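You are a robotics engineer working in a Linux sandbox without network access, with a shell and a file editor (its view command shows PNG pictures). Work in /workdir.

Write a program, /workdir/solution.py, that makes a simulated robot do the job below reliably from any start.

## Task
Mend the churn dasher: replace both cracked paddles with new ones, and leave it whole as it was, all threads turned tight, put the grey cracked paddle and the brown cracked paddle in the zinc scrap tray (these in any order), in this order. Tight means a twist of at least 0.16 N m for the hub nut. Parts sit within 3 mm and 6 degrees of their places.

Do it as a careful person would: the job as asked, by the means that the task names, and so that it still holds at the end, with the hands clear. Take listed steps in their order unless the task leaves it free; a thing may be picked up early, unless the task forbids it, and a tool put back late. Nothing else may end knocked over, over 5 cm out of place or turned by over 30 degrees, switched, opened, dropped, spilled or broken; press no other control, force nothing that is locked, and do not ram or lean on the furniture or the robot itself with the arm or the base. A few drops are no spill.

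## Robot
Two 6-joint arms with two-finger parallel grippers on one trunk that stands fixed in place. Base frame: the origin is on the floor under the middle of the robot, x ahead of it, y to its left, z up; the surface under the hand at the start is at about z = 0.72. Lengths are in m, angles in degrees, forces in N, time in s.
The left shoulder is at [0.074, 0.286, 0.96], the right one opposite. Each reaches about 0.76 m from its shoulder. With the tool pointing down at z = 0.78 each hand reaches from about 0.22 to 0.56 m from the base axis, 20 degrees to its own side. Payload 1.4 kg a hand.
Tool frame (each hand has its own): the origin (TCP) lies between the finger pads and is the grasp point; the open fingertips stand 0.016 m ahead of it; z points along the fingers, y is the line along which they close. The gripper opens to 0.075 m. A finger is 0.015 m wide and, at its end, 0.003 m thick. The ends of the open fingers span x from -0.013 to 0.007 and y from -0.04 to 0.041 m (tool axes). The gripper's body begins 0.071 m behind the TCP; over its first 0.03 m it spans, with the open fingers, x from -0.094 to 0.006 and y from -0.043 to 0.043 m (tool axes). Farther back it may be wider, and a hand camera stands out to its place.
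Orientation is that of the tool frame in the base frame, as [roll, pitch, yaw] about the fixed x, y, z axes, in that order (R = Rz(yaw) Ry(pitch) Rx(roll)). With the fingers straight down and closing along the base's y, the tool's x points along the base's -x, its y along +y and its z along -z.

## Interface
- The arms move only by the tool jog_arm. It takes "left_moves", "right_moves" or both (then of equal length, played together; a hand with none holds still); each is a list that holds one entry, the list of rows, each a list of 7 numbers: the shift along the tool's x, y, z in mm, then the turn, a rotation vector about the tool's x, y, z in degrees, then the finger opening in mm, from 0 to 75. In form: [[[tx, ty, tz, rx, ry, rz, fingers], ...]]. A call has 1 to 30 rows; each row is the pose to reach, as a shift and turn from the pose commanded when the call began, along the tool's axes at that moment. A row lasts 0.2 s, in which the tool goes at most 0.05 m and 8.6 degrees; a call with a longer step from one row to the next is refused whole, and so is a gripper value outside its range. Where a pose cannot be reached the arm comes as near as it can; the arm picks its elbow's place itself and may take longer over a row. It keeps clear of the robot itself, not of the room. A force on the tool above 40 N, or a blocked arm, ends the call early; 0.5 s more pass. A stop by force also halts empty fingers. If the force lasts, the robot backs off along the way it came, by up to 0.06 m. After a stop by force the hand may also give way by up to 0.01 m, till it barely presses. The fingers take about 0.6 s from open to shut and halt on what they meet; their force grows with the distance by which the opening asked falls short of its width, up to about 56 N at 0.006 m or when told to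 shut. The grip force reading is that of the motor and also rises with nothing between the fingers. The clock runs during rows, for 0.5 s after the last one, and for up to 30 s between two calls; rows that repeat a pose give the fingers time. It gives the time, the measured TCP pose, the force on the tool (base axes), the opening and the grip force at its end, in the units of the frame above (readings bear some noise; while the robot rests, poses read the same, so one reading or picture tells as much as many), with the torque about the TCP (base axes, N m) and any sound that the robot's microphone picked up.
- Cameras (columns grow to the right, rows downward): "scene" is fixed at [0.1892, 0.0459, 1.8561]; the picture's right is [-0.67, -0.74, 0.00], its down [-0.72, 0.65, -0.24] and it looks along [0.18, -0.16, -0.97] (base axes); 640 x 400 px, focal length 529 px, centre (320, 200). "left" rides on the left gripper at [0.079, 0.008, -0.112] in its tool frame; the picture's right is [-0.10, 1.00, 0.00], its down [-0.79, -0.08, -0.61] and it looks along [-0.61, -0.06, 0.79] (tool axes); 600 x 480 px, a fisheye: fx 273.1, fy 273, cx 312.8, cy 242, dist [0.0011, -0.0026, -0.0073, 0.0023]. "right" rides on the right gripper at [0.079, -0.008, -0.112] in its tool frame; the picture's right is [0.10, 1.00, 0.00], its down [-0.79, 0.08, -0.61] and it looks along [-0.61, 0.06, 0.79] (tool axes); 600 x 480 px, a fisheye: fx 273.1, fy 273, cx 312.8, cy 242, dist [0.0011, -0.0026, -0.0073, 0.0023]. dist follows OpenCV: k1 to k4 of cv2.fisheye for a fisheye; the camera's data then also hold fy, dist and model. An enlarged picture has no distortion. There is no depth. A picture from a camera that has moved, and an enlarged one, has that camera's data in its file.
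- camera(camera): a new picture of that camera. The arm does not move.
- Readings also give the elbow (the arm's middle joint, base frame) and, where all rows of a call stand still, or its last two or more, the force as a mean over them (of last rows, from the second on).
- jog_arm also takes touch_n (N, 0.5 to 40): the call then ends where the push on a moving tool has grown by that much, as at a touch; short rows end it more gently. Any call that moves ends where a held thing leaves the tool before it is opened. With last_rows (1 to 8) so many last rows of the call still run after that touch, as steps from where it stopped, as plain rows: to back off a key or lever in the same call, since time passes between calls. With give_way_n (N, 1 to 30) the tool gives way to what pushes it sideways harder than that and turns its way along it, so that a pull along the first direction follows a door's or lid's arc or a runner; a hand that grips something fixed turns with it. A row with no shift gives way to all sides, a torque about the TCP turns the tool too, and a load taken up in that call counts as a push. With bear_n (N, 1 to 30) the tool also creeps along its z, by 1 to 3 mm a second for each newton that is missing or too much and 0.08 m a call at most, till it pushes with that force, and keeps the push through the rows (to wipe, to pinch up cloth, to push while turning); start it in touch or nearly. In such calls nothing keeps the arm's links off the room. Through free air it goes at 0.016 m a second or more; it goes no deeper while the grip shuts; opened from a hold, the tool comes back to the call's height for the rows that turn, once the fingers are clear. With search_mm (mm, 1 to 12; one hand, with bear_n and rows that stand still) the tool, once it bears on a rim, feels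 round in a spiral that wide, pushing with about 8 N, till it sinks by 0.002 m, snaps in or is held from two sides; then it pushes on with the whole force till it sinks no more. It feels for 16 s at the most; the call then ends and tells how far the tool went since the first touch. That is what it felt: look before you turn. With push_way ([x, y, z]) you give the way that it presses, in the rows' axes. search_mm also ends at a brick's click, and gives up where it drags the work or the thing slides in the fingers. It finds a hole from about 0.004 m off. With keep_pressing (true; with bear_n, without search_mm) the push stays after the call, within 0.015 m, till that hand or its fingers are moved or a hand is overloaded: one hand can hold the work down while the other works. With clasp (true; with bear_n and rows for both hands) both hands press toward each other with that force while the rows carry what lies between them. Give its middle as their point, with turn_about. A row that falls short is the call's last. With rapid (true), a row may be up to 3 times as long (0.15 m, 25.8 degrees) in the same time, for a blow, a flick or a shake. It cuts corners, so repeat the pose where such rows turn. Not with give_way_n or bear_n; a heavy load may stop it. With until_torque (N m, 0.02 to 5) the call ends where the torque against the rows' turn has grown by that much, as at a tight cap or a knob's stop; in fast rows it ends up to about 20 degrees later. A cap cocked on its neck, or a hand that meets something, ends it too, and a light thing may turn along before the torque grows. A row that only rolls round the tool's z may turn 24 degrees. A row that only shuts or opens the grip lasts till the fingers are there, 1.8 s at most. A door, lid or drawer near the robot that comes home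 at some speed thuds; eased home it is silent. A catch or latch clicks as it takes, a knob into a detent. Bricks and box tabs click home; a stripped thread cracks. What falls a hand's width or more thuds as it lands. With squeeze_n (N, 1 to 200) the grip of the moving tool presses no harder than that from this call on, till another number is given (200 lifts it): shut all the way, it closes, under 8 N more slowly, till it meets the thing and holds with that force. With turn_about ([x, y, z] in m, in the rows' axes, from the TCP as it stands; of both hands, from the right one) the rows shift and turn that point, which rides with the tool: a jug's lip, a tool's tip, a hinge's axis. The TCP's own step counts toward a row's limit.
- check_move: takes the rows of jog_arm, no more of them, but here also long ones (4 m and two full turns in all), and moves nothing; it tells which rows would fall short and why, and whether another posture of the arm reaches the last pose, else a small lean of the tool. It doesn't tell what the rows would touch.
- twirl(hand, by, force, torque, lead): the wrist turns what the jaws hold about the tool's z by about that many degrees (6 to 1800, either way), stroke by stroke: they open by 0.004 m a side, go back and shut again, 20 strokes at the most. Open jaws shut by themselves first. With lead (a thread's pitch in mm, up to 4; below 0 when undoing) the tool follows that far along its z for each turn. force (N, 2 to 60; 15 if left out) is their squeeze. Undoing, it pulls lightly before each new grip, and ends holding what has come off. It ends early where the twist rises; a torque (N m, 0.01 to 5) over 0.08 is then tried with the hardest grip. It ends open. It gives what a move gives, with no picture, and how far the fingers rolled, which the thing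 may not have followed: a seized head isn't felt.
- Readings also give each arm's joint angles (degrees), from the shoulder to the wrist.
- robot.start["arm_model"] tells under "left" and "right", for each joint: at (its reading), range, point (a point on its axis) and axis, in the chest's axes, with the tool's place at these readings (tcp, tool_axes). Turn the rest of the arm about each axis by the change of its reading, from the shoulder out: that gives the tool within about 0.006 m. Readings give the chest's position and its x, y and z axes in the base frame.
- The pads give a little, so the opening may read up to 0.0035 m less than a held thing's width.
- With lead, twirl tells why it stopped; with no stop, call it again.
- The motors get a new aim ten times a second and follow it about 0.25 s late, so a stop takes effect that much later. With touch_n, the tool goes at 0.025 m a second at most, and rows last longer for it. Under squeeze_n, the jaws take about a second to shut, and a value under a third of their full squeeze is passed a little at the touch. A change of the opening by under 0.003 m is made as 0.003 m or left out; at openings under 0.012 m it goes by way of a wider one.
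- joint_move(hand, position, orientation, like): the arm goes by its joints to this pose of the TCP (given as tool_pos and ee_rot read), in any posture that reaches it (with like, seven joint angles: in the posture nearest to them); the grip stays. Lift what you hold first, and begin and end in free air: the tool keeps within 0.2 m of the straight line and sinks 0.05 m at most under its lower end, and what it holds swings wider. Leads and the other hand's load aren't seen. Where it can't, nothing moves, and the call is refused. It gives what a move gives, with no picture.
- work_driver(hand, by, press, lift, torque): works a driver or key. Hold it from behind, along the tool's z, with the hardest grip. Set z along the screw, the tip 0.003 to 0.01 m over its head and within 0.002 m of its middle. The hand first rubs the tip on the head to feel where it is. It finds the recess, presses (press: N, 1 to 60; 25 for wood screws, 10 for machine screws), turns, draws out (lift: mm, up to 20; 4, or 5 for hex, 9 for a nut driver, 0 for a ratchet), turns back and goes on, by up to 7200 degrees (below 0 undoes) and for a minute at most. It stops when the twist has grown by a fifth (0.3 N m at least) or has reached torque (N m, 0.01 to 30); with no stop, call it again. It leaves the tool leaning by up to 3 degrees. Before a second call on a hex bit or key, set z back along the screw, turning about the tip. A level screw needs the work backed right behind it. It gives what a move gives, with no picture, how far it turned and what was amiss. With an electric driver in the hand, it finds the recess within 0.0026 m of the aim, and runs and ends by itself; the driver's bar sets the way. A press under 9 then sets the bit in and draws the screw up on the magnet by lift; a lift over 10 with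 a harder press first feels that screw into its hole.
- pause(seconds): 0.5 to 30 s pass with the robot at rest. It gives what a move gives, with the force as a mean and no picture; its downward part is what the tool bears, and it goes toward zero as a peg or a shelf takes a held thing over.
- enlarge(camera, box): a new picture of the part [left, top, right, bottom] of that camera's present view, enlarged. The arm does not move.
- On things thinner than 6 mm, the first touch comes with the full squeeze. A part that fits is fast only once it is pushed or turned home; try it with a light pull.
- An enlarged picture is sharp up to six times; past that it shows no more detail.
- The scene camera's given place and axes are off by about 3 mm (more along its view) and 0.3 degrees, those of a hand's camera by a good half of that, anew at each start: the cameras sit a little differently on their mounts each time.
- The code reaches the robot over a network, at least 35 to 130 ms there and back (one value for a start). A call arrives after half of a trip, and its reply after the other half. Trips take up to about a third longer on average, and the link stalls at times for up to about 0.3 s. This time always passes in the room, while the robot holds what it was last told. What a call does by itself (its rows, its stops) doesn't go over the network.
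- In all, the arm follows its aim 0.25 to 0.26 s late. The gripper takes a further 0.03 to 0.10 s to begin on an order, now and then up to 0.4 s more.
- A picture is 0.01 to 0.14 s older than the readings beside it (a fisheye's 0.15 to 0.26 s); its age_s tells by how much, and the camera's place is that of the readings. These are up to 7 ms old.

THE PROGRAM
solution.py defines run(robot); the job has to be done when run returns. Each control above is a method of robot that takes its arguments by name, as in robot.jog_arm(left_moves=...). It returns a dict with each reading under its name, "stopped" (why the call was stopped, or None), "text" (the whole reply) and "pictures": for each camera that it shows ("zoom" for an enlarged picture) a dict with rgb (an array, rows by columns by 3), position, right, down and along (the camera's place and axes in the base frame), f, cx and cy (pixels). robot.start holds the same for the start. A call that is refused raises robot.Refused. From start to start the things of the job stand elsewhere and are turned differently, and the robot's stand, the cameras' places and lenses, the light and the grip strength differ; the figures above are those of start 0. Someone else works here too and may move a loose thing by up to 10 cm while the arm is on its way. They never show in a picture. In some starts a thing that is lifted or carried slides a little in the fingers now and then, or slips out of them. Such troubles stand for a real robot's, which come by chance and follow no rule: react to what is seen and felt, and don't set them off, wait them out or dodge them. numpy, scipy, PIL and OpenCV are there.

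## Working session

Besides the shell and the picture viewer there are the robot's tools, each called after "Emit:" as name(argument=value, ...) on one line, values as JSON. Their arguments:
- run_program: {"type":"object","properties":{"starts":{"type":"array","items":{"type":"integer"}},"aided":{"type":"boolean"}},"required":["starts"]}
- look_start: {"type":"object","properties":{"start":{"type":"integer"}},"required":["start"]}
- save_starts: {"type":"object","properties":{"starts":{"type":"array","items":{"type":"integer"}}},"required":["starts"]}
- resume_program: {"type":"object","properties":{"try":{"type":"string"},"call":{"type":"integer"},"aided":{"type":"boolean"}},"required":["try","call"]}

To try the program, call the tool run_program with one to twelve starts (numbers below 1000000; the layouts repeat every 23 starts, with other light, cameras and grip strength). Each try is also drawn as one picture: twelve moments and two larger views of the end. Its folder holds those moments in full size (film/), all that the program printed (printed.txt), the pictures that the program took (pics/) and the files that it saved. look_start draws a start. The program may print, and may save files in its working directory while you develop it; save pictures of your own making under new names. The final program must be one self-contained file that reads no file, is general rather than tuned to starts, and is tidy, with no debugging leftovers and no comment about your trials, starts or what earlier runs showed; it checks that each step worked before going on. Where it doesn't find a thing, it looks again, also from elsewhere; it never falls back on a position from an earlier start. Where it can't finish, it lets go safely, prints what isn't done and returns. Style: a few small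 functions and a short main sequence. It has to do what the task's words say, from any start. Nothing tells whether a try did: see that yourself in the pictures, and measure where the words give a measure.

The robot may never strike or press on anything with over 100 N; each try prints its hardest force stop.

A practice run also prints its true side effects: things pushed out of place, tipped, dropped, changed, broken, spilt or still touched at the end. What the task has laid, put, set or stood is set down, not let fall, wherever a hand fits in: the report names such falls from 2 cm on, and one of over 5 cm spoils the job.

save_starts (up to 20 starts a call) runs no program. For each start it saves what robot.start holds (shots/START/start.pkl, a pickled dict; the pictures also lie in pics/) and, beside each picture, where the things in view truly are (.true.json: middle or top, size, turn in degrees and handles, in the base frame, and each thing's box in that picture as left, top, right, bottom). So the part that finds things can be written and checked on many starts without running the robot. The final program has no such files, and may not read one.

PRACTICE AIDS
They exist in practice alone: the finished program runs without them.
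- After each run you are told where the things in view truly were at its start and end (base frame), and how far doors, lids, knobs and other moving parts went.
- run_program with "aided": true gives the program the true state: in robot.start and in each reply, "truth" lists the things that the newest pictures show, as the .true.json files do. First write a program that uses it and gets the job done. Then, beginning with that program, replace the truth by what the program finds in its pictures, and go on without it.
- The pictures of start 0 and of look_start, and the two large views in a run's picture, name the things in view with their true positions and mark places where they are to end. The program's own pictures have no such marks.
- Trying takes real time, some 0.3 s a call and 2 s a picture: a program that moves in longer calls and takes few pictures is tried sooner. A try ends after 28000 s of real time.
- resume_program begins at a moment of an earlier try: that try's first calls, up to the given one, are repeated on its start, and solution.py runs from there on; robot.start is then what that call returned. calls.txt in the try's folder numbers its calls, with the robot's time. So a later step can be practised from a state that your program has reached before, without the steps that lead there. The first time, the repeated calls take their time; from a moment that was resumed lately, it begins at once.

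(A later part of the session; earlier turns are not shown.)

```bash
cd /workdir/dev; cat p1_geo.py p2_vis.py
```

```text
"""Mends the churn dasher, then lays the cracked paddles in the scrap tray.

Things are found by fitting their edges to the pictures, and each look through a
hand's camera also refines that arm's calibration. A part that no single grasp can
take to its goal is set down on the table on the way and grasped anew.
Lengths are in m, angles in degrees, and a pose is a 4 x 4 matrix.
"""
from collections import namedtuple
from itertools import product

import cv2
import numpy as np
from numpy.linalg import inv, norm, solve
from scipy.spatial import ConvexHull
from scipy.spatial.transform import Rotation

TABLE = 0.72
HUB_TOP, STUD_TOP = 0.1343, 0.150
NUT_HEIGHT, NUT_FLANGE, NUT_PITCH, THREAD = 0.024, 0.0065, 0.00125, 0.008
UP = np.array([0.0, 0.0, 1.0])


class Trouble(Exception):
    """A step did not work."""


# ---------------------------------------------------------------- poses

def shift(x=0.0, y=0.0, z=0.0):
    point = np.stack(np.broadcast_arrays(x, y, z), -1)
    pose = np.zeros(point.shape[:-1] + (4, 4)) + np.eye(4)
    pose[..., :3, 3] = point
    return pose


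def turn(axis, degrees):
    i, j = {"x": (1, 2), "y": (2, 0), "z": (0, 1)}[axis]
    cos, sin = np.cos(np.radians(degrees)), np.sin(np.radians(degrees))
    pose = np.zeros(np.shape(degrees) + (4, 4)) + np.eye(4)
    pose[..., i, i], pose[..., i, j], pose[..., j, i], pose[..., j, j] = cos, -sin, sin, cos
    return pose


def to_pose(vector):
    """The pose for a shift and a rotation vector (radians)."""
    pose = np.eye(4)
    pose[:3, :3], pose[:3, 3] = cv2.Rodrigues(np.array(vector[3:], float))[0], vector[:3]
    return pose


def to_vector(pose):
    return np.concatenate([pose[..., :3, 3], Rotation.from_matrix(pose[..., :3, :3]).as_rotvec()], -1)


def moved(pose, points):
    return points @ np.swapaxes(pose[..., :3, :3], -1, -2) + pose[..., None, :3, 3]


def apart(a, b):
    """The distance and the angle between two poses."""
    gap = inv(a) @ b
    cos = (np.trace(gap, axis1=-2, axis2=-1) - 2) / 2
    return norm(gap[..., :3, 3], axis=-1), np.degrees(np.arccos(cos.clip(-1, 1)))


def alike(a, b, distance, angle):
    gaps = apart(a, b)
    return (gaps[0] < distance) & (gaps[1] < angle)


def spread(shifts, degrees):
    """A pose's covariance from its deviations along and about each axis."""
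    return np.diag(np.r_[np.ones(3) * shifts, np.ones(3) * np.radians(degrees)] ** 2)


def adjoint(pose):
    """Takes a small motion given in the frame `pose` to the parent frame."""
    axes = pose[:3, :3]
    return np.block([[axes, np.cross(pose[:3, 3], axes.T).T], [np.zeros((3, 3)), axes]])


def seen_from(frame, covariance):
    return adjoint(frame) @ covariance @ adjoint(frame).T


def grid(xs, ys, yaws, stances=(np.eye(4),)):
    """Each stance at each place and heading."""
    x, y, yaw = np.meshgrid(xs, ys, yaws)
    return ((shift(x, y) @ turn("z", yaw)).reshape(-1, 1, 4, 4) @ stances).reshape(-1, 4, 4)


def hand_pose(point, yaw, lean):
    """Fingers down, camera toward `yaw`, the wrist leaning to the camera's side."""
    return shift(*point) @ turn("z", yaw) @ turn("x", 180) @ turn("y", -lean)


# ---------------------------------------------------------------- shapes

# marks: rows of a point on an edge, the edge's direction and its two faces' normals
# smooth: marks that show only on the outline; solids: convex bodies that hide marks
Shape = namedtuple("Shape", "marks smooth solids")


def solid(corners):
    planes = np.unique(ConvexHull(corners).equations.round(6), axis=0)
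    return Shape(np.zeros((0, 4, 3)), np.zeros(0, bool), [planes])


def block(outline, bottom, top):
    return solid([(x, y, z) for x, y in outline[::1 + len(outline) // 20] for z in (bottom, top)])


def edges(outline, bottom, top, which="top bottom sides", round_=False, pace=0.004):
    """Marks along the edges of an upright prism."""
    outline = np.c_[outline, np.zeros(len(outline))]
    sides = np.roll(outline, -1, 0) - outline
    normals = np.cross(sides, UP) / norm(sides, axis=1)[:, None]
    marks, smooth = [], []
    for k, (corner, side, normal) in enumerate(zip(outline, sides, normals)):
        lines = {"top": (corner + top * UP, side, UP),
                 "bottom": (corner + bottom * UP, side, -UP),
                 "sides": (corner + bottom * UP, (top - bottom) * UP, normals[k - 1])}
        for name in which.split():
            start, line, other = lines[name]
            count = max(1, round(norm(line) / min(pace, pace if round_ else norm(line) / 5)))
            marks += [(start + line * (i + 1) / (count + 1), line / norm(line), normal, other)
                      for i in range(count)]
            smooth += [round_ and name == "sides"] * count
    return Shape(np.array(marks), np.array(smooth), [])


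def prism(outline, bottom, top, *args, **options):
    return join(edges(outline, bottom, top, *args, **options), block(outline, bottom, top))


def ring(radius, count=12):
    """The edge of a hole in a face that looks up."""
    points = np.c_[circle(1, count), np.zeros(count)]
    marks = [(radius * point, np.cross(UP, point), UP, UP) for point in points]
    return Shape(np.array(marks), np.zeros(count, bool), [])


def circle(radius, count):
    angles = np.arange(count) * 2 * np.pi / count
    return radius * np.c_[np.cos(angles), np.sin(angles)]


def strip(x0, x1, width):
    return [(x0, -width / 2), (x1, -width / 2), (x1, width / 2), (x0, width / 2)]


def mirrored(half):
    return [(x, -y) for x, y in half] + half[::-1]


def rounded(length, width, radius):
    centres = np.array(strip(radius - length / 2, length / 2 - radius, width - 2 * radius))
    arc = circle(radius, 12)
    return [centres[k] + arc[(6 + 3 * k + i) % 12] for k in range(4) for i in range(4)]


def put(pose, shape):
    marks = shape.marks @ pose[:3, :3].T
    marks[:, 0] += pose[:3, 3]
    return Shape(marks, shape.smooth, [planes @ inv(pose) for planes in shape.solids])


def join(*shapes):
    return Shape(np.concatenate([shape.marks for shape in shapes]),
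                 np.concatenate([shape.smooth for shape in shapes]),
                 [planes for shape in shapes for planes in shape.solids])


def blank(shape):
    """The shape as something that only hides other things."""
    return Shape(shape.marks[:0], shape.smooth[:0], shape.solids)


# ---------------------------------------------------------------- the things of the job

# boxes: poses and half sizes of what a hand must keep clear of
# stances: how it rests on the table; twins: turns that leave it looking the same
Kind = namedtuple("Kind", "shape boxes stances twins grasps", defaults=[()])
Grasp = namedtuple("Grasp", "pose opening width cost")

TONGUE = [(-0.0312, 0.0058), (-0.0267, 0.0058), (-0.0267, 0.003), (-0.0161, 0.003)]
BLADE = strip(-0.0161, 0.0325, 0.009)
SLOT = [(0.026, 0.005), (0.0202, 0.005), (0.0202, 0.0082), (0.012, 0.0082)]
BODY = [np.linalg.matrix_power([[0, -1], [1, 0]], k) @ corner
        for k in range(4) for corner in [(0.026, -0.026)] + mirrored(SLOT)]


def nut_grasp(lean):
    return hand_pose((0, 0, 0.021), 0, lean) @ shift(z=-0.007)


# A paddle's frame is at its middle, with its T-shaped tongue toward -x.
PADDLE = Kind(
    join(edges(mirrored(TONGUE + [(-0.0161, 0.0045), (0.0325, 0.0045)]), -0.045, 0.045, "top bottom"),
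         *[edges(mirrored([end]), -0.045, 0.045, "top bottom", pace=0.0009) for end in (TONGUE[0], BLADE[2])],
         prism(strip(-0.0325, -0.026, 0.015), -0.035, 0.035, "sides"),
         prism(BLADE, -0.045, 0.045, "sides"),
         block(strip(-0.0312, -0.0267, 0.0116), -0.045, 0.045),
         block(strip(-0.0267, -0.0161, 0.006), -0.045, 0.045),
         *[put(shift(0.0095, -side * 0.0045, z) @ turn("x", side * 90), ring(0.0078))
           for side in (-1, 1) for z in (-0.025, 0, 0.025)]),
    [(shift(), (0.0325, 0.0075, 0.045))],
    np.array([shift(z=0.045), *(shift(z=0.006) @ turn("x", [90, -90]) @ turn("z", [-3, 3]))]),
    turn("x", [0, 180]),
    [Grasp(hand_pose((0.004, 0, 0.031), yaw, lean), 36, 0.009, abs(lean - 20) / 80)
     for yaw in (0, 180) for lean in (0, 10, 20, 30, 40)]
    + [Grasp(hand_pose((0, -0.006 * np.sign(yaw * lean), 0.012), yaw, lean) @ shift(z=-0.016),
             75, 0.065, 0.3) for yaw in (-90, 90) for lean in (-72, -62, 62, 72)])
NUT = Kind(
    join(prism(circle(0.027, 48), 0, NUT_FLANGE, round_=True),
         prism(circle(0.0157, 30), NUT_FLANGE, NUT_HEIGHT, round_=True),
         put(shift(z=NUT_HEIGHT), ring(0.0041)), put(turn("x", 180), ring(0.0041))),
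    [(shift(z=NUT_HEIGHT / 2), (0.026, 0.026, NUT_HEIGHT / 2))],
    shift(z=[0]), turn("z", np.arange(0, 360, 15)),
    [Grasp(nut_grasp(lean), 60, 0.031, abs(lean - 18) / 40) for lean in (8, 18, 26)])
HUB = Kind(
    join(prism(rounded(0.109, 0.109, 0.004), 0, 0.018, round_=True, pace=0.008),
         prism(circle(0.0363, 40), 0.038, 0.044, "top", round_=True),
         prism(circle(0.004, 10), HUB_TOP, STUD_TOP, "sides", round_=True, pace=0.002),
         put(turn("z", 45), join(edges(BODY, 0, HUB_TOP, "top", round_=True, pace=0.002),
                                 prism(strip(-0.026, 0.026, 0.052), 0.044, HUB_TOP, "bottom sides")))),
    [(shift(z=0.01), (0.055, 0.055, 0.01)), (shift(z=0.075), (0.004, 0.004, 0.075)),
     (turn("z", 45) @ shift(z=HUB_TOP / 2), (0.026, 0.026, HUB_TOP / 2))],
    shift(z=[0]), turn("z", [0, 90, 180, 270]))
REST = Kind(
    join(prism(strip(-0.0416, 0.0416, 0.128), 0, 0.011),
         *[put(shift(y=y + side), prism(strip(-0.0115, 0.0355, 0.0085), 0.011, 0.033, "top sides"))
           for y in (-0.03, 0.03) for side in (-0.0094, 0.0094)]),
    [(shift(z=0.006), (0.042, 0.065, 0.006)), (shift(0.012, 0, 0.017), (0.024, 0.044, 0.017))],
    shift(z=[0]), shift(z=[0]))
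TRAY = Kind(
    join(edges(rounded(0.2, 0.15, 0.014), 0, 0.03, "top", round_=True, pace=0.006),
         edges(rounded(0.19, 0.14, 0.012), 0, 0.03, "bottom", round_=True, pace=0.006),
         block(rounded(0.186, 0.136, 0.012), 0, 0.004),
         *[put(wall, block(strip(-0.001, 0.001, length), 0, 0.029))
           for wall, length in [(shift(x), 0.13) for x in (-0.097, 0.097)]
           + [(shift(y=y) @ turn("z", 90), 0.18) for y in (-0.072, 0.072)]]),
    [(shift(z=0.002), (0.1, 0.075, 0.002))]
    + [(shift(x, 0, 0.015), (0.003, 0.075, 0.015)) for x in (-0.097, 0.097)]
    + [(shift(0, y, 0.015), (0.1, 0.003, 0.015)) for y in (-0.072, 0.072)],
    shift(z=[0]), turn("z", [0, 180]))

HUB_SLOTS = turn("z", [45, 135, 225, 315]) @ shift(0.0453, 0, 0.089)
REST_SLOTS = shift(-0.0005, [-0.03, 0.03], 0.0565)
NUT_SEAT = shift(z=HUB_TOP)
TRAY_FLOOR = shift(z=0.004)


# ---------------------------------------------------------------- pictures

Fit = namedtuple("Fit", "pose score covariance surprise")


def picture_pose(picture):
    pose = shift(*picture["position"])
    axes = np.c_[picture["right"], picture["down"], picture["along"]]
    pose[:3, :3] = Rotation.from_matrix(axes).as_matrix()
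    return pose


def enlarged(robot, camera, pixels):
    """An enlarged picture of the part of a camera's view that holds these pixels."""
    size = robot.start["pictures"][camera]["rgb"].shape[1::-1]
    middle, half = (pixels.min(0) + pixels.max(0)) / 2, np.ptp(pixels, axis=0).max() / 2 + 12
    low = np.clip(middle - half, 0, np.subtract(size, 60))
    box = [int(v) for v in np.r_[low, np.clip(middle + half, low + 60, size)]]
    return robot.enlarge(camera=camera, box=box)["pictures"]["zoom"]


def in_sight(shape, eye):
    """The marks of a shape that can be seen from `eye`, given in the shape's frame."""
    points = shape.marks[:, 0]
    facing = np.einsum("nkd,nd->nk", shape.marks[:, 2:], eye - points) > 0
    shown = np.where(shape.smooth, facing[:, 0] != facing[:, 1], facing.any(1))
    planes = np.concatenate(shape.solids)
    firsts = np.cumsum([0] + [len(s) for s in shape.solids[:-1]])
    near = points[shown] @ planes[:, :3].T + planes[:, 3] + 2e-4
    fall = near - (planes[:, :3] @ eye + planes[:, 3] + 2e-4)
    crossing = near / np.where(np.abs(fall) < 1e-12, -1e-12, fall)
    enters = np.maximum.reduceat(np.where(fall > 1e-12, crossing, 0), firsts, axis=1)
    leaves = np.minimum.reduceat(np.where(fall > 1e-12, 1, crossing), firsts, axis=1)
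    return shape.marks[shown][(enters.clip(0) >= leaves.clip(None, 1)).all(1)]


def share(total, shape, count):
    """The mean over so many marks of a shape, lessened if they are too few to tell."""
    return total / (10 + max(count, min(len(shape.marks) / 4, 100)))


def best(fits):
    return max(fits, key=lambda fit: fit.score - 0.004 * fit.surprise)


class View:
    """A picture without distortion, its camera's pose and what hides things in it."""

    def __init__(self, picture, pose, cover=None):
        self.rgb, self.pose, self.cover = picture["rgb"], pose, cover
        self.focal, self.centre = picture["f"], np.array([picture["cx"], picture["cy"]]) - 0.5
        self.size = np.array(self.rgb.shape[1::-1])
        self.image = cv2.GaussianBlur(np.log(self.rgb.astype(np.float32) + 12), (0, 0), 0.8)
        self.maps = {}

    def pixels(self, points):
        return points[:, :2] / points[:, 2:].clip(0.01) * self.focal + self.centre

    def marks(self, shape, pose):
        if self.cover:
            shape = join(shape, put(inv(pose), self.cover))
        return in_sight(shape, (inv(pose) @ self.pose)[:3, 3])

    def project(self, marks, pose, border=4):
        """The marks in the camera's frame, their pixels and the edges' normals there."""
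        seen = inv(self.pose) @ pose
        points = moved(seen, marks[:, 0])
        pixels = self.pixels(points)
        along = self.pixels(points + 1e-3 * marks[:, 1] @ seen[:3, :3].T) - pixels
        length = norm(along, axis=1) + 1e-9
        keep = ((pixels > border) & (pixels < self.size - 1 - border)).all(1)
        keep &= (points[:, 2] > 0.02) & (length * points[:, 2] > 2.5e-4 * self.focal)
        return points[keep], pixels[keep], (along[:, ::-1] * (1, -1) / length[:, None])[keep]

    def edges(self, pixels, normals, reach):
        """How far along each normal the picture's edge lies, and how clear it is."""
        step = max(1.0, reach / 3)
        count = int(3 * reach / step) + 4
        across = np.arange(-count, count + 1) * step
        along = normals[:, ::-1] * (1, -1)
        grid = (pixels[:, None, None] + normals[:, None, None] * across[:, None, None]
                + along[:, None, None] * np.arange(-3, 4)[:, None]).astype(np.float32)
        colours = cv2.remap(self.image, grid.reshape(len(pixels), -1, 2), None, cv2.INTER_LINEAR,
                            borderMode=cv2.BORDER_REPLICATE).reshape(*grid.shape[:3], 3).mean(2)
        change = norm(colours[:, 2:] - colours[:, :-2], axis=2)
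        before, here, after = change[:, :-2], change[:, 1:-1], change[:, 2:]
        peak = (here >= before) & (here > after)
        bend = np.where(peak, before - 2 * here + after, -1)
        offsets = across[2:-2] + step * 0.5 * (before - after) / bend
        grain = 0.04 + 1.5 * np.percentile(change, 30, axis=1)[:, None]
        weights = peak * here ** 2 / (here ** 2 + grain ** 2) * np.exp(-0.5 * (offsets / reach) ** 2)
        total = weights.sum(1)
        return (weights * offsets).sum(1) / (total + 1e-9), total / (total + 0.3), weights.max(1)

    def fit(self, shape, pose, expected, prior):
        """Draws the shape's pose onto the picture's edges; `prior` is its covariance about the expected one."""
        start, stiffness = inv(expected), inv(prior)
        for k, reach in enumerate((10, 7, 5, 4, 3, 2, 2, 1.5, 1.2, 1, 1)):
            if k % 4 == 0:
                marks = self.marks(shape, pose)
            points, pixels, normals = self.project(marks, pose)
            if len(points) < 20:
                return Fit(pose, 0.0, prior, 0.0)
            offsets, weights, clear = self.edges(pixels, normals, reach)
            slope = np.c_[normals, -(normals * points[:, :2]).sum(1) / points[:, 2]]
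            slope *= self.focal / points[:, 2:]
            jacobian = np.c_[slope, np.cross(points, slope)] @ adjoint(inv(self.pose) @ pose)
            weighted = jacobian.T * weights / (5 * reach ** 2)
            information = weighted @ jacobian + stiffness
            pull = weighted @ offsets - stiffness @ to_vector(start @ pose)
            pose = pose @ to_pose(solve(information, pull))
        gap = to_vector(start @ pose)
        return Fit(pose, share(clear.sum(), shape, len(clear)), inv(information), gap @ stiffness @ gap)

    def edge_maps(self, cell):
        """Coarse maps of edge strength for twelve directions."""
        if cell not in self.maps:
            smooth = cv2.GaussianBlur(self.image, (0, 0), 0.45 * cell)
            dx, dy = cv2.Scharr(smooth, -1, 1, 0) / 16, cv2.Scharr(smooth, -1, 0, 1) / 16
            xx, yy, xy = (dx * dx).sum(2), (dy * dy).sum(2), (dx * dy).sum(2)
            strength = np.sqrt(np.hypot(xx - yy, 2 * xy))
            strength /= strength + 0.03 + cv2.blur(strength, (8 * cell, 8 * cell))
            angle = np.arctan2(2 * xy, xx - yy)
            maps = [cv2.GaussianBlur(strength * np.cos(angle - k * np.pi / 6).clip(0) ** 2,
                                     (0, 0), 0.6 * cell)[::cell, ::cell] for k in range(12)]
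            self.maps[cell] = np.pad(maps - np.mean(maps, 0), ((0, 0), (60, 60), (60, 60)))
        return self.maps[cell]

    def slide(self, shape, pose, reach, cell):
        """Slides a thing over the table, within reach, to where its outline matches best."""
        points, pixels, normals = self.project(self.marks(shape, pose), pose, -10 * cell)
        if len(points) < 20:
            return -1.0, pose
        middle, maps = points.mean(0), self.edge_maps(cell)
        span = min(48, int(reach * self.focal / middle[2] / cell) + 1)
        windows = np.lib.stride_tricks.sliding_window_view(maps, (2 * span + 1,) * 2, (1, 2))
        way = np.round(np.arctan2(normals[:, 1], normals[:, 0]) * 12 / np.pi).astype(int) % 12
        left, top = (np.round(pixels / cell).astype(int) + 60 - span).T
        match = share(windows[way, top, left].sum(0), shape, len(points))
        peak = np.unravel_index(match.argmax(), match.shape)
        offset = (np.array(peak[::-1]) - span) * cell * middle[2] / self.focal
        old, new = np.array([middle, middle + (*offset, 0)]) @ self.pose[:3, :3].T
        return match[peak], shift(*new * (old[2] * new[2] + 1e-3) / (new[2] ** 2 + 1e-3) - old) @ pose

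    def search(self, shape, poses, reach, keep):
        """The likeliest poses of a thing, each at the height of one of these and near it."""
        step = 1 + len(shape.marks) // 400
        shape = Shape(shape.marks[::step], shape.smooth[::step], shape.solids)
        distance = norm(poses[:, :3, 3].mean(0) - self.pose[:3, 3])
        cell = int(np.clip(0.0025 * self.focal / distance, 2, 6))
        for count in (4 * keep, keep):
            found, poses = [self.slide(shape, pose, reach, cell) for pose in poses], []
            near = min(reach / 4, 0.006)
            for _, pose in sorted(found, key=lambda entry: -entry[0]):
                if len(poses) < count and not any(alike(pose, other, near, 1200 * near) for other in poses):
                    poses.append(pose)
            reach = min(reach, 0.025)
        return poses

    def locate(self, shape, poses, prior, reach):
        """The best fit of a thing that lies within reach of one of these poses."""
        ranges = shift(*np.outer(poses[0, :3, 3] - self.pose[:3, 3], (0, -0.02, 0.02, -0.045, 0.045)))
        starts = self.search(shape, (ranges[:, None] @ poses).reshape(-1, 4, 4), reach, 6)
        return best(self.fit(shape, start, poses[0], prior) for start in [poses[0]] + starts)
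```

```bash
cd /workdir/dev; cat p3_arm.py p4_job.py
```

```text
# ---------------------------------------------------------------- arms

UPPER_ARM, FOREARM, WRIST, TOOL = 0.264, 0.2522, 0.0741, np.array([0.044, 0.0, 0.166])
LIMITS = np.array([(-140, 140), (-88, 118), (14, 161), (-74, 102), (-88, 88), (-118, 118)])
# for each joint: its play, the lead that its friction takes, and how fast that lead builds up
BACKLASH = np.array([0.18, 0.04, 0.02, 0.04, 0.08, 0.07])
FRICTION = np.array([0.43, 0.85, 0.65, 0.46, 0.58, 0.47])
ONSET = np.array([8, 10, 6, 1.5, 5, 2.5])
# balls (x, y, z, radius) that stand for a finger, and for the rest of the hand
FINGER_BALLS = np.array([(x, thickness / 2, z, thickness / 2) for z, back, thickness in [
    (0.004, -0.008, 0.004), (-0.014, -0.02, 0.007), (-0.034, -0.04, 0.014), (-0.058, -0.075, 0.02)]
    for x in (0.005 - thickness / 2, back)])
HAND_BALLS = np.array(
    [(x, y, -0.076, 0.006) for x in (-0.09, -0.044, 0.002) for y in (-0.04, 0.04)]
    + [(-0.044, 0, -0.12, 0.055), (-0.044, 0, -0.175, 0.05), (-0.044, 0, -0.24, 0.055),
       (0.035, 0, -0.13, 0.018), (0.082, 0, -0.12, 0.03)])
FINGER = solid([(0.007, -0.0005, 0.017), (-0.003, -0.0005, 0.017), (0.007, 0.004, 0.017),
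                (0.008, -0.0005, -0.07), (0.008, 0.02, -0.06), (-0.08, 0, -0.07), (-0.08, 0.012, -0.07)])
BACK = shift(z=-0.05)
Sight = namedtuple("Sight", "anchor joints seen covariance")


def hand_balls(opening):
    finger = FINGER_BALLS + (0, opening / 2000, 0, 0)
    return np.r_[finger, finger * (1, -1, 1, 1), HAND_BALLS]


def tool_pose(joints):
    """The tool's pose in the shoulder's frame."""
    yaw, shoulder, elbow, wrist, side, roll = np.moveaxis(joints, -1, 0)
    return (turn("z", yaw) @ shift(0.02) @ turn("y", shoulder) @ shift(z=UPPER_ARM) @ turn("y", elbow)
            @ shift(z=FOREARM) @ turn("y", wrist) @ shift(z=WRIST) @ turn("x", side) @ turn("z", roll)
            @ shift(*TOOL))


def joint_angles(pose):
    """The inverse of tool_pose."""
    x, y, z = np.moveaxis(pose[..., :3, 3] - pose[..., :3, :3] @ TOOL, -1, 0)
    yaw = np.arctan2(y, x)
    axes = turn("z", -np.degrees(yaw)) @ pose
    pitch = np.arctan2(axes[..., 0, 2], axes[..., 2, 2]) % (2 * np.pi)
    out, up = np.hypot(x, y) - 0.02 - WRIST * np.sin(pitch), z - WRIST * np.cos(pitch)
    cos = (out ** 2 + up ** 2 - UPPER_ARM ** 2 - FOREARM ** 2) / (2 * UPPER_ARM * FOREARM)
    elbow = np.arccos(cos.clip(-1, 1))
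    shoulder = np.arctan2(out, up) - np.arctan2(FOREARM * np.sin(elbow), UPPER_ARM + FOREARM * cos)
    return np.degrees(np.stack([
        yaw, shoulder, elbow, pitch - shoulder - elbow, -np.arcsin(axes[..., 1, 2].clip(-1, 1)),
        np.arctan2(axes[..., 1, 0], axes[..., 1, 1])], -1))


def tool_slopes(joints):
    """The tool's motion in its own frame for each joint's turn and each motion of the shoulder."""
    back = inv(tool_pose(joints))
    return np.c_[to_vector(back @ tool_pose(joints + np.degrees(1e-4) * np.eye(6))).T / 1e-4, adjoint(back)]


def paced(path, rows):
    """Samples a path of joint angles whose pieces take so many rows each, easing in and out."""
    along = np.r_[0, np.cumsum(rows + 1e-6)]
    parts = np.linspace(0, 1, int(1.3 * along[-1]) + 2)[1:]
    parts = (parts - 0.3 * np.sin(2 * np.pi * parts) / (2 * np.pi)) * along[-1]
    return np.transpose([np.interp(parts, along, column) for column in path.T])


class Arm:
    """One arm. Its poses are true ones: readings corrected by the calibration."""

    def __init__(self, robot, side, state):
        self.robot, self.side, self.state = robot, side, state
        sign = 1 if side == "left" else -1
        self.lens = robot.start["pictures"][side]
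        self.given_shoulder = self.shoulder = shift(0.06, 0.3 * sign, 0.96)
        self.given_mount = self.mount = inv(self.read()) @ picture_pose(self.lens)
        self.offsets, self.sights = np.zeros(6), []
        self.home = hand_pose((0.24, 0.5 * sign, 0.98), 180 + 30 * sign, 0)
        self.command, self.opening, self.holds, self.still = self.motors, 75, None, True

    def reading(self, name):
        return np.array(self.state[f"{self.side}_{name}"], float)

    def read(self):
        pose = shift(*self.reading("tool_pos"))
        pose[:3, :3] = Rotation.from_euler("xyz", self.reading("ee_rot"), degrees=True).as_matrix()
        return pose

    @property
    def motors(self):
        return joint_angles(inv(self.given_shoulder) @ self.read())

    @property
    def joints(self):
        motors = self.motors
        return motors - (0.7 * (self.command - motors)).clip(-BACKLASH, BACKLASH)

    @property
    def pose(self):
        return self.forward(self.joints)

    def forward(self, joints):
        return self.shoulder @ tool_pose(joints + self.offsets)

    def inverse(self, pose):
        return joint_angles(inv(self.shoulder) @ pose) - self.offsets

    def margin(self, pose):
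        """How far the joints stay from their limits; below 0 the pose is out of reach."""
        low, high = LIMITS[:, 0] - self.offsets.clip(None, 0), LIMITS[:, 1] - self.offsets.clip(0)
        joints = self.inverse(pose)
        return np.minimum(joints - low, high - joints).min(-1)

    def bearing(self, point):
        """The heading from a point toward this arm's shoulder."""
        x, y = self.shoulder[:2, 3] - point[:2]
        return np.degrees(np.arctan2(y, x))

    def calibrate(self, anchor, seen, covariance):
        """Refits the joints' offsets, the shoulder and the camera's mount to all sights of standing things."""
        self.sights.append(Sight(anchor, self.joints, seen, covariance))
        anchors = list(dict.fromkeys(id(sight.anchor) for sight in self.sights))
        deviations = np.r_[np.radians([0.7, 0.8, 0.8, 3, 2.5, 4]), 0.012, 0.007, 0.005, np.radians([0.4, 0.6, 0.1]),
                           [0.0015] * 3, np.radians([0.25] * 3), [0.05, 0.05, 0.3] * len(anchors)]
        tip = np.zeros((3, len(deviations)))  # the readings are best in the middle of the work space
        tip[:, :12] = tool_slopes(joint_angles(hand_pose((0.36, 0, -0.16), 180, 0)))[:3] / 0.002
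        stiffness, sag = np.diag(deviations ** -2.0) + tip.T @ tip, np.zeros(len(deviations))
        sag[[1, 10]] = np.radians([1.1, -1])  # the upper arm droops, which a tilt of the shoulder offsets
        values = sag
        for _ in range(3):
            information, pull = stiffness.copy(), stiffness @ (sag - values)
            for sight in self.sights:
                in_tool = self.given_mount @ to_pose(values[12:18]) @ sight.seen
                joints, first = sight.joints + np.degrees(values[:6]), 18 + 3 * anchors.index(id(sight.anchor))
                x, y, yaw = values[first:first + 3]
                slopes = np.zeros((6, len(values)))
                slopes[:, :18] = np.c_[adjoint(inv(in_tool)) @ tool_slopes(joints), adjoint(inv(sight.seen))]
                slopes[[0, 1, 5], range(first, first + 3)] = -1
                pose = self.given_shoulder @ to_pose(values[6:12]) @ tool_pose(joints) @ in_tool
                gap = to_vector(inv(pose) @ sight.anchor @ to_pose((x, y, 0, 0, 0, yaw)))
                weighted = slopes.T @ inv(sight.covariance + seen_from(inv(in_tool), spread(0.0006, 0.25)))
                information, pull = information + weighted @ slopes, pull + weighted @ gap
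            values = values + solve(information, pull)
        self.offsets, self.shoulder = np.degrees(values[:6]), self.given_shoulder @ to_pose(values[6:12])
        self.mount = self.given_mount @ to_pose(values[12:18])

    def view(self, points, cover):
        """An enlarged picture from the hand's camera that shows these points."""
        if not self.still:
            self.state.update(self.robot.pause(seconds=0.5))
            self.still = True
        pose = self.pose @ self.mount
        rays = moved(inv(pose), points)
        off_axis = norm(rays[:, :2], axis=1)[:, None] + 1e-9
        angles = np.arctan2(off_axis, rays[:, 2:]).clip(0, 0.8)
        pixels = rays[:, :2] / off_axis * angles * self.lens["f"] + (self.lens["cx"], self.lens["cy"])
        picture = enlarged(self.robot, self.side, pixels)
        finger = put(shift(y=self.reading("opening") / 2), FINGER)
        fingers = join(finger, put(np.diag([1.0, -1, 1, 1]), finger))
        return View(picture, pose, join(put(self.pose, fingers), *cover))

    def play(self, aims, opening=None, **options):
        """Commands these joint angles, a row each; tells why the call stopped early, if it did."""
        if opening not in (None, self.opening):
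            self.opening, aims = opening, np.r_[[self.command], aims]
        for first in range(0, len(aims), 30):
            steps = to_vector(inv(tool_pose(self.command)) @ tool_pose(aims[first:first + 30]))
            rows = [step + [self.opening] for step in (steps * np.repeat([1e3, 180 / np.pi], 3)).tolist()]
            self.state.update(self.robot.jog_arm(**{f"{self.side}_moves": [rows]}, **options))
            stopped, self.still = self.state["stopped"], False
            self.command = self.motors if stopped else aims[first + len(rows) - 1]
            if self.holds and self.reading("opening") < self.holds - 0.004:
                self.holds = None
                raise Trouble(f"a part slipped out of the {self.side} hand")
            if stopped:
                return stopped
        return None

    def follow(self, joints, opening=None, **options):
        """Runs through these joint angles, a row each, leading each joint by what its friction takes."""
        leads = [(self.command - self.joints).clip(-FRICTION, FRICTION)]
        for step in np.diff(joints, axis=0, prepend=[self.joints]):
            leads.append((leads[-1] + ONSET * step).clip(-FRICTION, FRICTION))
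        return self.play(joints + leads[1:], opening, **options)

    def push(self, pose, speed=0.06, **options):
        """Aims straight at a pose, whatever the hand bears against."""
        if self.margin(pose) < -2:
            raise Trouble(f"the {self.side} arm cannot reach {pose[:3, 3].round(3)}")
        start = self.pose
        path = self.inverse(start @ [to_pose(part * to_vector(inv(start) @ pose)) for part in np.linspace(0, 1, 21)])
        distance, angle = apart(start, pose)
        rows = np.maximum(max(distance / (0.2 * speed), angle / 4) / 20, abs(np.diff(path, axis=0)).max(1) / (80 * speed))
        return self.follow(paced(path, rows), **options)

    def move(self, pose, speed=0.06, within=0.003, tries=2):
        """Goes straight to a pose and makes up for what the soft joints leave."""
        for _ in range(tries):
            if self.push(pose, speed):
                raise Trouble(f"the {self.side} hand met something")
            if alike(self.pose, pose, within, 1000 * within):
                return

    def sweep(self, path, opening=None, pace=15, **options):
        """Runs along a finely sampled path of joint angles, each joint by `pace` a row at most."""
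        poses = self.forward(path)
        distances, angles = apart(poses[:-1], poses[1:])
        rows = np.max([distances / 0.04, angles / 22, (abs(np.diff(path, axis=0)) / pace).max(1)], axis=0)
        return self.follow(paced(path, rows), opening, rapid=True, **options)

    def back_off(self):
        """Draws the hand back along its fingers or, where that is out of reach, upward."""
        ways = [self.pose @ BACK, *shift(z=[0.04, 0.03, 0.02]) @ self.pose]
        self.push(next((way for way in ways if self.margin(way) > 0), ways[-1]), 0.1)

    def fingers(self, opening):
        """Sets the fingers and gives the opening that they reach."""
        self.holds, self.opening = None, opening
        self.play(self.command[None])
        return self.reading("opening")

    def go_home(self):
        angles = Rotation.from_matrix(self.home[:3, :3]).as_euler("xyz", degrees=True)
        self.state.update(self.robot.joint_move(
            hand=self.side, position=self.home[:3, 3].tolist(), orientation=angles.tolist()))
        self.command = self.motors if self.state["stopped"] else joint_angles(inv(self.given_shoulder) @ self.home)


# ---------------------------------------------------------------- the bench

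SURE = 0.33


class Thing:
    """Something of a kind. Its place is relative to its base: another thing, a hand or None."""

    def __init__(self, name, kind, place=None, base=None):
        self.name, self.kind, self.place, self.base = name, kind, place, base
        self.anchor, self.grasp, self.lost = None, None, place is None

    @property
    def pose(self):
        return self.base.pose @ self.place if self.base else self.place

    def attach(self, base, pose):
        self.base, self.place, self.lost = base, inv(base.pose) @ pose if base else pose, False

    def balls(self, pose=np.eye(4), scale=1):
        """Points on its first box, as balls without a radius."""
        middle, half = self.kind.boxes[0]
        steps = np.linspace(-scale, scale, 5)
        points = np.array(list(product(steps, (-scale, scale), steps))) * half
        return np.c_[moved(pose @ middle, points), np.zeros(len(points))]


def heading(pose):
    return np.degrees(np.arctan2(pose[1, 0], pose[0, 0]))


def level(kind, pose):
    """The nearest pose in which a thing of this kind rests on the table."""
    stance = kind.stances[np.argmax(kind.stances[:, 2, :3] @ pose[2, :3])]
    return shift(*pose[:2, 3], TABLE) @ turn("z", heading(pose @ inv(stance))) @ stance


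def upright(pose, shifts, degrees):
    """The covariance of a pose that is unsure by this much along and about the base's axes."""
    return seen_from(inv(pose) @ shift(*pose[:3, 3]), spread(shifts, degrees))


def extent(shape, pose, reach):
    """Points that span a shape and the table around it."""
    around = grid((-reach, reach), (-reach, reach), 0) @ pose
    return moved(around, shape.marks[::5, 0]).reshape(-1, 3)


class Bench:
    """What stands on the table, and how to see it and to move among it."""

    def __init__(self, robot):
        self.robot, state = robot, dict(robot.start)
        self.arms = [Arm(robot, side, state) for side in ("right", "left")]
        self.hub, self.rest = Thing("dasher", HUB), Thing("paddle rest", REST)
        self.tray, self.nut = Thing("scrap tray", TRAY), Thing("hub nut", NUT, NUT_SEAT, self.hub)
        self.fitted = [Thing("paddle", PADDLE, slot, self.hub) for slot in HUB_SLOTS]
        self.new = [Thing("new paddle", PADDLE, slot, self.rest) for slot in REST_SLOTS]
        self.things = [self.hub, self.tray, self.rest, self.nut, *self.fitted, *self.new]
        self.cracked, self.slots = [], []

    def parts(self, base):
        return [thing for thing in self.things if thing.base is base and not thing.lost]

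    def others(self, *skip):
        return [thing for thing in self.things if thing not in skip and thing.base not in skip
                and not thing.lost and not getattr(thing.base, "lost", False)]

    def shape(self, thing):
        return join(thing.kind.shape, *[put(part.place, part.kind.shape) for part in self.parts(thing)])

    def cover(self, thing):
        return [put(other.pose, blank(other.kind.shape)) for other in self.others(thing)]

    def clearance(self, poses, balls, obstacles, table=True):
        """How far these balls stay from the obstacles and the robot's stand, for each pose."""
        points = moved(poses, balls[:, :3]).astype(np.float32)
        gaps = np.minimum(points[..., 2] - TABLE if table else 1, points[..., 0] - 0.13)
        for thing in obstacles:
            for pose, half in thing.kind.boxes:
                local = abs(moved(inv(thing.pose @ pose).astype(np.float32), points))
                outside = np.maximum(local[..., 0] - half[0], local[..., 1] - half[1])
                gaps = np.minimum(gaps, np.maximum(outside, local[..., 2] - half[2]))
        return (gaps - balls[:, 3]).min(-1)

    def balls(self, arm, opening):
        return np.concatenate([hand_balls(opening)] + [part.balls(part.place) for part in self.parts(arm)])

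    def withdraw(self, arms):
        for arm in arms:
            if not alike(arm.pose, arm.home, 0.04, 20):
                self.swing(arm, arm.home)

    def swing(self, arm, pose, opening=None):
        """Takes a hand to a pose on the lowest arc that keeps clear."""
        balls = self.balls(arm, max(opening or 0, 1000 * arm.reading("opening")))
        start, goal = arm.joints, arm.inverse(pose)
        parts = np.linspace(0, 1, 60)[:, None]
        lifts = np.arange(0, 45, 4)[:, None, None] * np.eye(6)[1]
        paths = start + (goal - start) * parts ** 2 * (3 - 2 * parts) - lifts * (1 - (2 * parts - 1) ** 4)
        gaps = self.clearance(arm.forward(paths), balls, self.others(arm))
        costs = ((1 - gaps / 0.035).clip(0) ** 3).sum(1) + 0.1 * np.arange(len(paths))
        if arm.sweep(paths[costs.argmin()], opening):
            raise Trouble(f"the {arm.side} arm met something")

    def travel(self, arm, pose, opening=None):
        """Takes a hand to a pose, with the other arm out of the way."""
        if arm.margin(pose) < 0:
            raise Trouble(f"the {arm.side} arm cannot reach {pose[:3, 3].round(3)}")
        self.withdraw(other for other in self.arms if other is not arm)
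        self.swing(arm, pose, opening)

    def overlook(self, arm, point, side=0):
        """Brings a hand's camera over a point, turned by `side` from the arm's own direction."""
        for back, lean in product((0, 0.05, 0.1, 0.2), (15, 25, 35, 50, 0)):
            pose = hand_pose(point, arm.bearing(point) + side, lean) @ shift(z=-back)
            if arm.margin(pose) > 7 and self.clearance(pose, self.balls(arm, 75), self.others(arm)) > 0.025:
                return self.travel(arm, pose, None if arm.holds else 75)
        raise Trouble(f"the {arm.side} hand cannot get a view of {point.round(3)}")

    def look(self, arm, thing, reach=0.02, turns=(0, -8, 8)):
        """Finds a thing near where it is thought to be; gives the view, or None if it is not there."""
        shape, pose, middle = self.shape(thing), thing.pose, shift(*thing.pose[:3, 3])
        view = arm.view(extent(shape, pose, reach), self.cover(thing))
        prior = seen_from(inv(pose) @ arm.pose, spread(0.0015, 0.7) if arm.sights else spread(0.004, 3.5))
        prior += upright(pose, (reach / 2, reach / 2, 0.001), (0.5, 0.5, 5))
        fit = view.locate(shape, middle @ turn("z", turns) @ inv(middle) @ pose, prior, reach)
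        if fit.score < SURE:
            return None
        seen = inv(view.pose) @ fit.pose
        if thing in (self.hub, self.rest) and fit.score > SURE + 0.1:
            if thing.anchor is None or len(arm.sights) > 2 and not alike(pose, fit.pose, 0.01, 5):
                thing.anchor = level(thing.kind, fit.pose)
            arm.calibrate(thing.anchor, seen, fit.covariance)
        view.pose = arm.pose @ arm.mount
        if thing.base is not self.hub:
            thing.attach(thing.base, view.pose @ seen)
        return view

    def gauge(self, arm, part, seat):
        """Measures how far a part stands above its seat on the hub."""
        shape, pose = part.kind.shape, self.hub.pose @ seat
        view = arm.view(np.r_[extent(shape, pose, 0), extent(shape, shift(z=0.02) @ pose, 0)], self.cover(part))
        prior = spread((0.0007, 0.0007, 0.015), 1)
        fit = best(view.fit(shape, start, pose, prior) for start in pose @ shift(z=np.arange(0, 0.02, 0.0027)))
        if fit.score < 0.25:
            part.lost = True
            raise Trouble(f"the {part.name} is not on the dasher")
        height = (inv(pose) @ fit.pose)[2, 3]
        part.base, part.place = self.hub, shift(z=max(height, 0)) @ seat
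        return height

    def inspect(self, arm, part):
        """Measures how a held part lies between the fingers."""
        view = arm.view(extent(part.kind.shape, part.pose, 0.005), [])
        prior = seen_from(inv(part.place), spread((0.003, 0.0015, 0.003), (1, 5, 1)))
        fit = view.locate(part.kind.shape, arm.pose @ turn("y", (0, -5, 5, -10, 10, -16, 16)) @ part.place, prior, 0.01)
        if fit.score > SURE:
            part.attach(arm, fit.pose)

    def from_above(self, points, cover):
        """An enlarged picture from the scene camera that shows these points."""
        lens = self.robot.start["pictures"]["scene"]
        rays = moved(inv(picture_pose(lens)), points)
        picture = enlarged(self.robot, "scene", rays[:, :2] / rays[:, 2:] * lens["f"] + (lens["cx"], lens["cy"]))
        return View(picture, picture_pose(picture), join(FINGER, *cover))

    def outlooks(self, thing):
        """Ever more ways to view the table, with the places in each where a lost thing may be."""
        if not thing.kind.grasps:
            self.withdraw(self.arms)
            yield self.from_above, np.arange(0.25, 0.75, 0.11), np.arange(-0.55, 0.6, 0.11)
        last = thing.pose[:2, 3] if thing.place is not None else np.array([0.45, 0.0])
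        spots = sorted(product((0.32, 0.52), (-0.4, -0.2, 0, 0.2, 0.4)), key=lambda spot: norm(spot - last))
        for (x, y), side in [(last, 0), (last, 50), (last, -50)] + [(spot, 0) for spot in spots]:
            arm = self.arms[int(y > 0)]
            self.overlook(arm, np.array([x, y, TABLE + 0.2]), side)
            yield arm.view, *np.add.outer((x, y), np.linspace(-0.16, 0.16, 5))

    def find(self, thing):
        """Searches the table for a thing, and checks the likeliest places in enlarged pictures."""
        kind, shape = thing.kind, self.shape(thing)
        half = 180 / sum(kind.twins[:, 2, 2] > 0)
        yaws = np.arange(-half, half, 10) + (0 if thing.place is None else heading(thing.pose))

        def settle(view, starts):
            fits = [view.fit(shape, start, start, upright(start, (0.01, 0.01, 0.003), (1.5, 1.5, 8))) for start in starts]
            gaps = [self.clearance(fit.pose, thing.balls(scale=0.7), self.others(thing), False) for fit in fits]
            return sorted((fit for fit, gap in zip(fits, gaps) if gap > -0.004), key=lambda fit: -fit.score)

        for camera, xs, ys in self.outlooks(thing):
            places = shift(z=TABLE) @ grid(xs, ys, yaws, kind.stances)
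            wide = camera(places[:, :3, 3], self.cover(thing))
            for guess in settle(wide, wide.search(shape, places, 0.55 * (xs[1] - xs[0]), 8))[:3]:
                close = camera(extent(shape, guess.pose, 0.02), self.cover(thing))
                turned = shift(z=TABLE) @ grid(*guess.pose[:2, 3], yaws, kind.stances)
                fits = settle(close, [guess.pose] + close.search(shape, turned, 0.025, 4))
                if fits and fits[0].score > SURE + 0.1:
                    thing.anchor = None
                    return thing.attach(None, level(kind, fits[0].pose))
        raise Trouble(f"the {thing.name} is nowhere to be seen")
```

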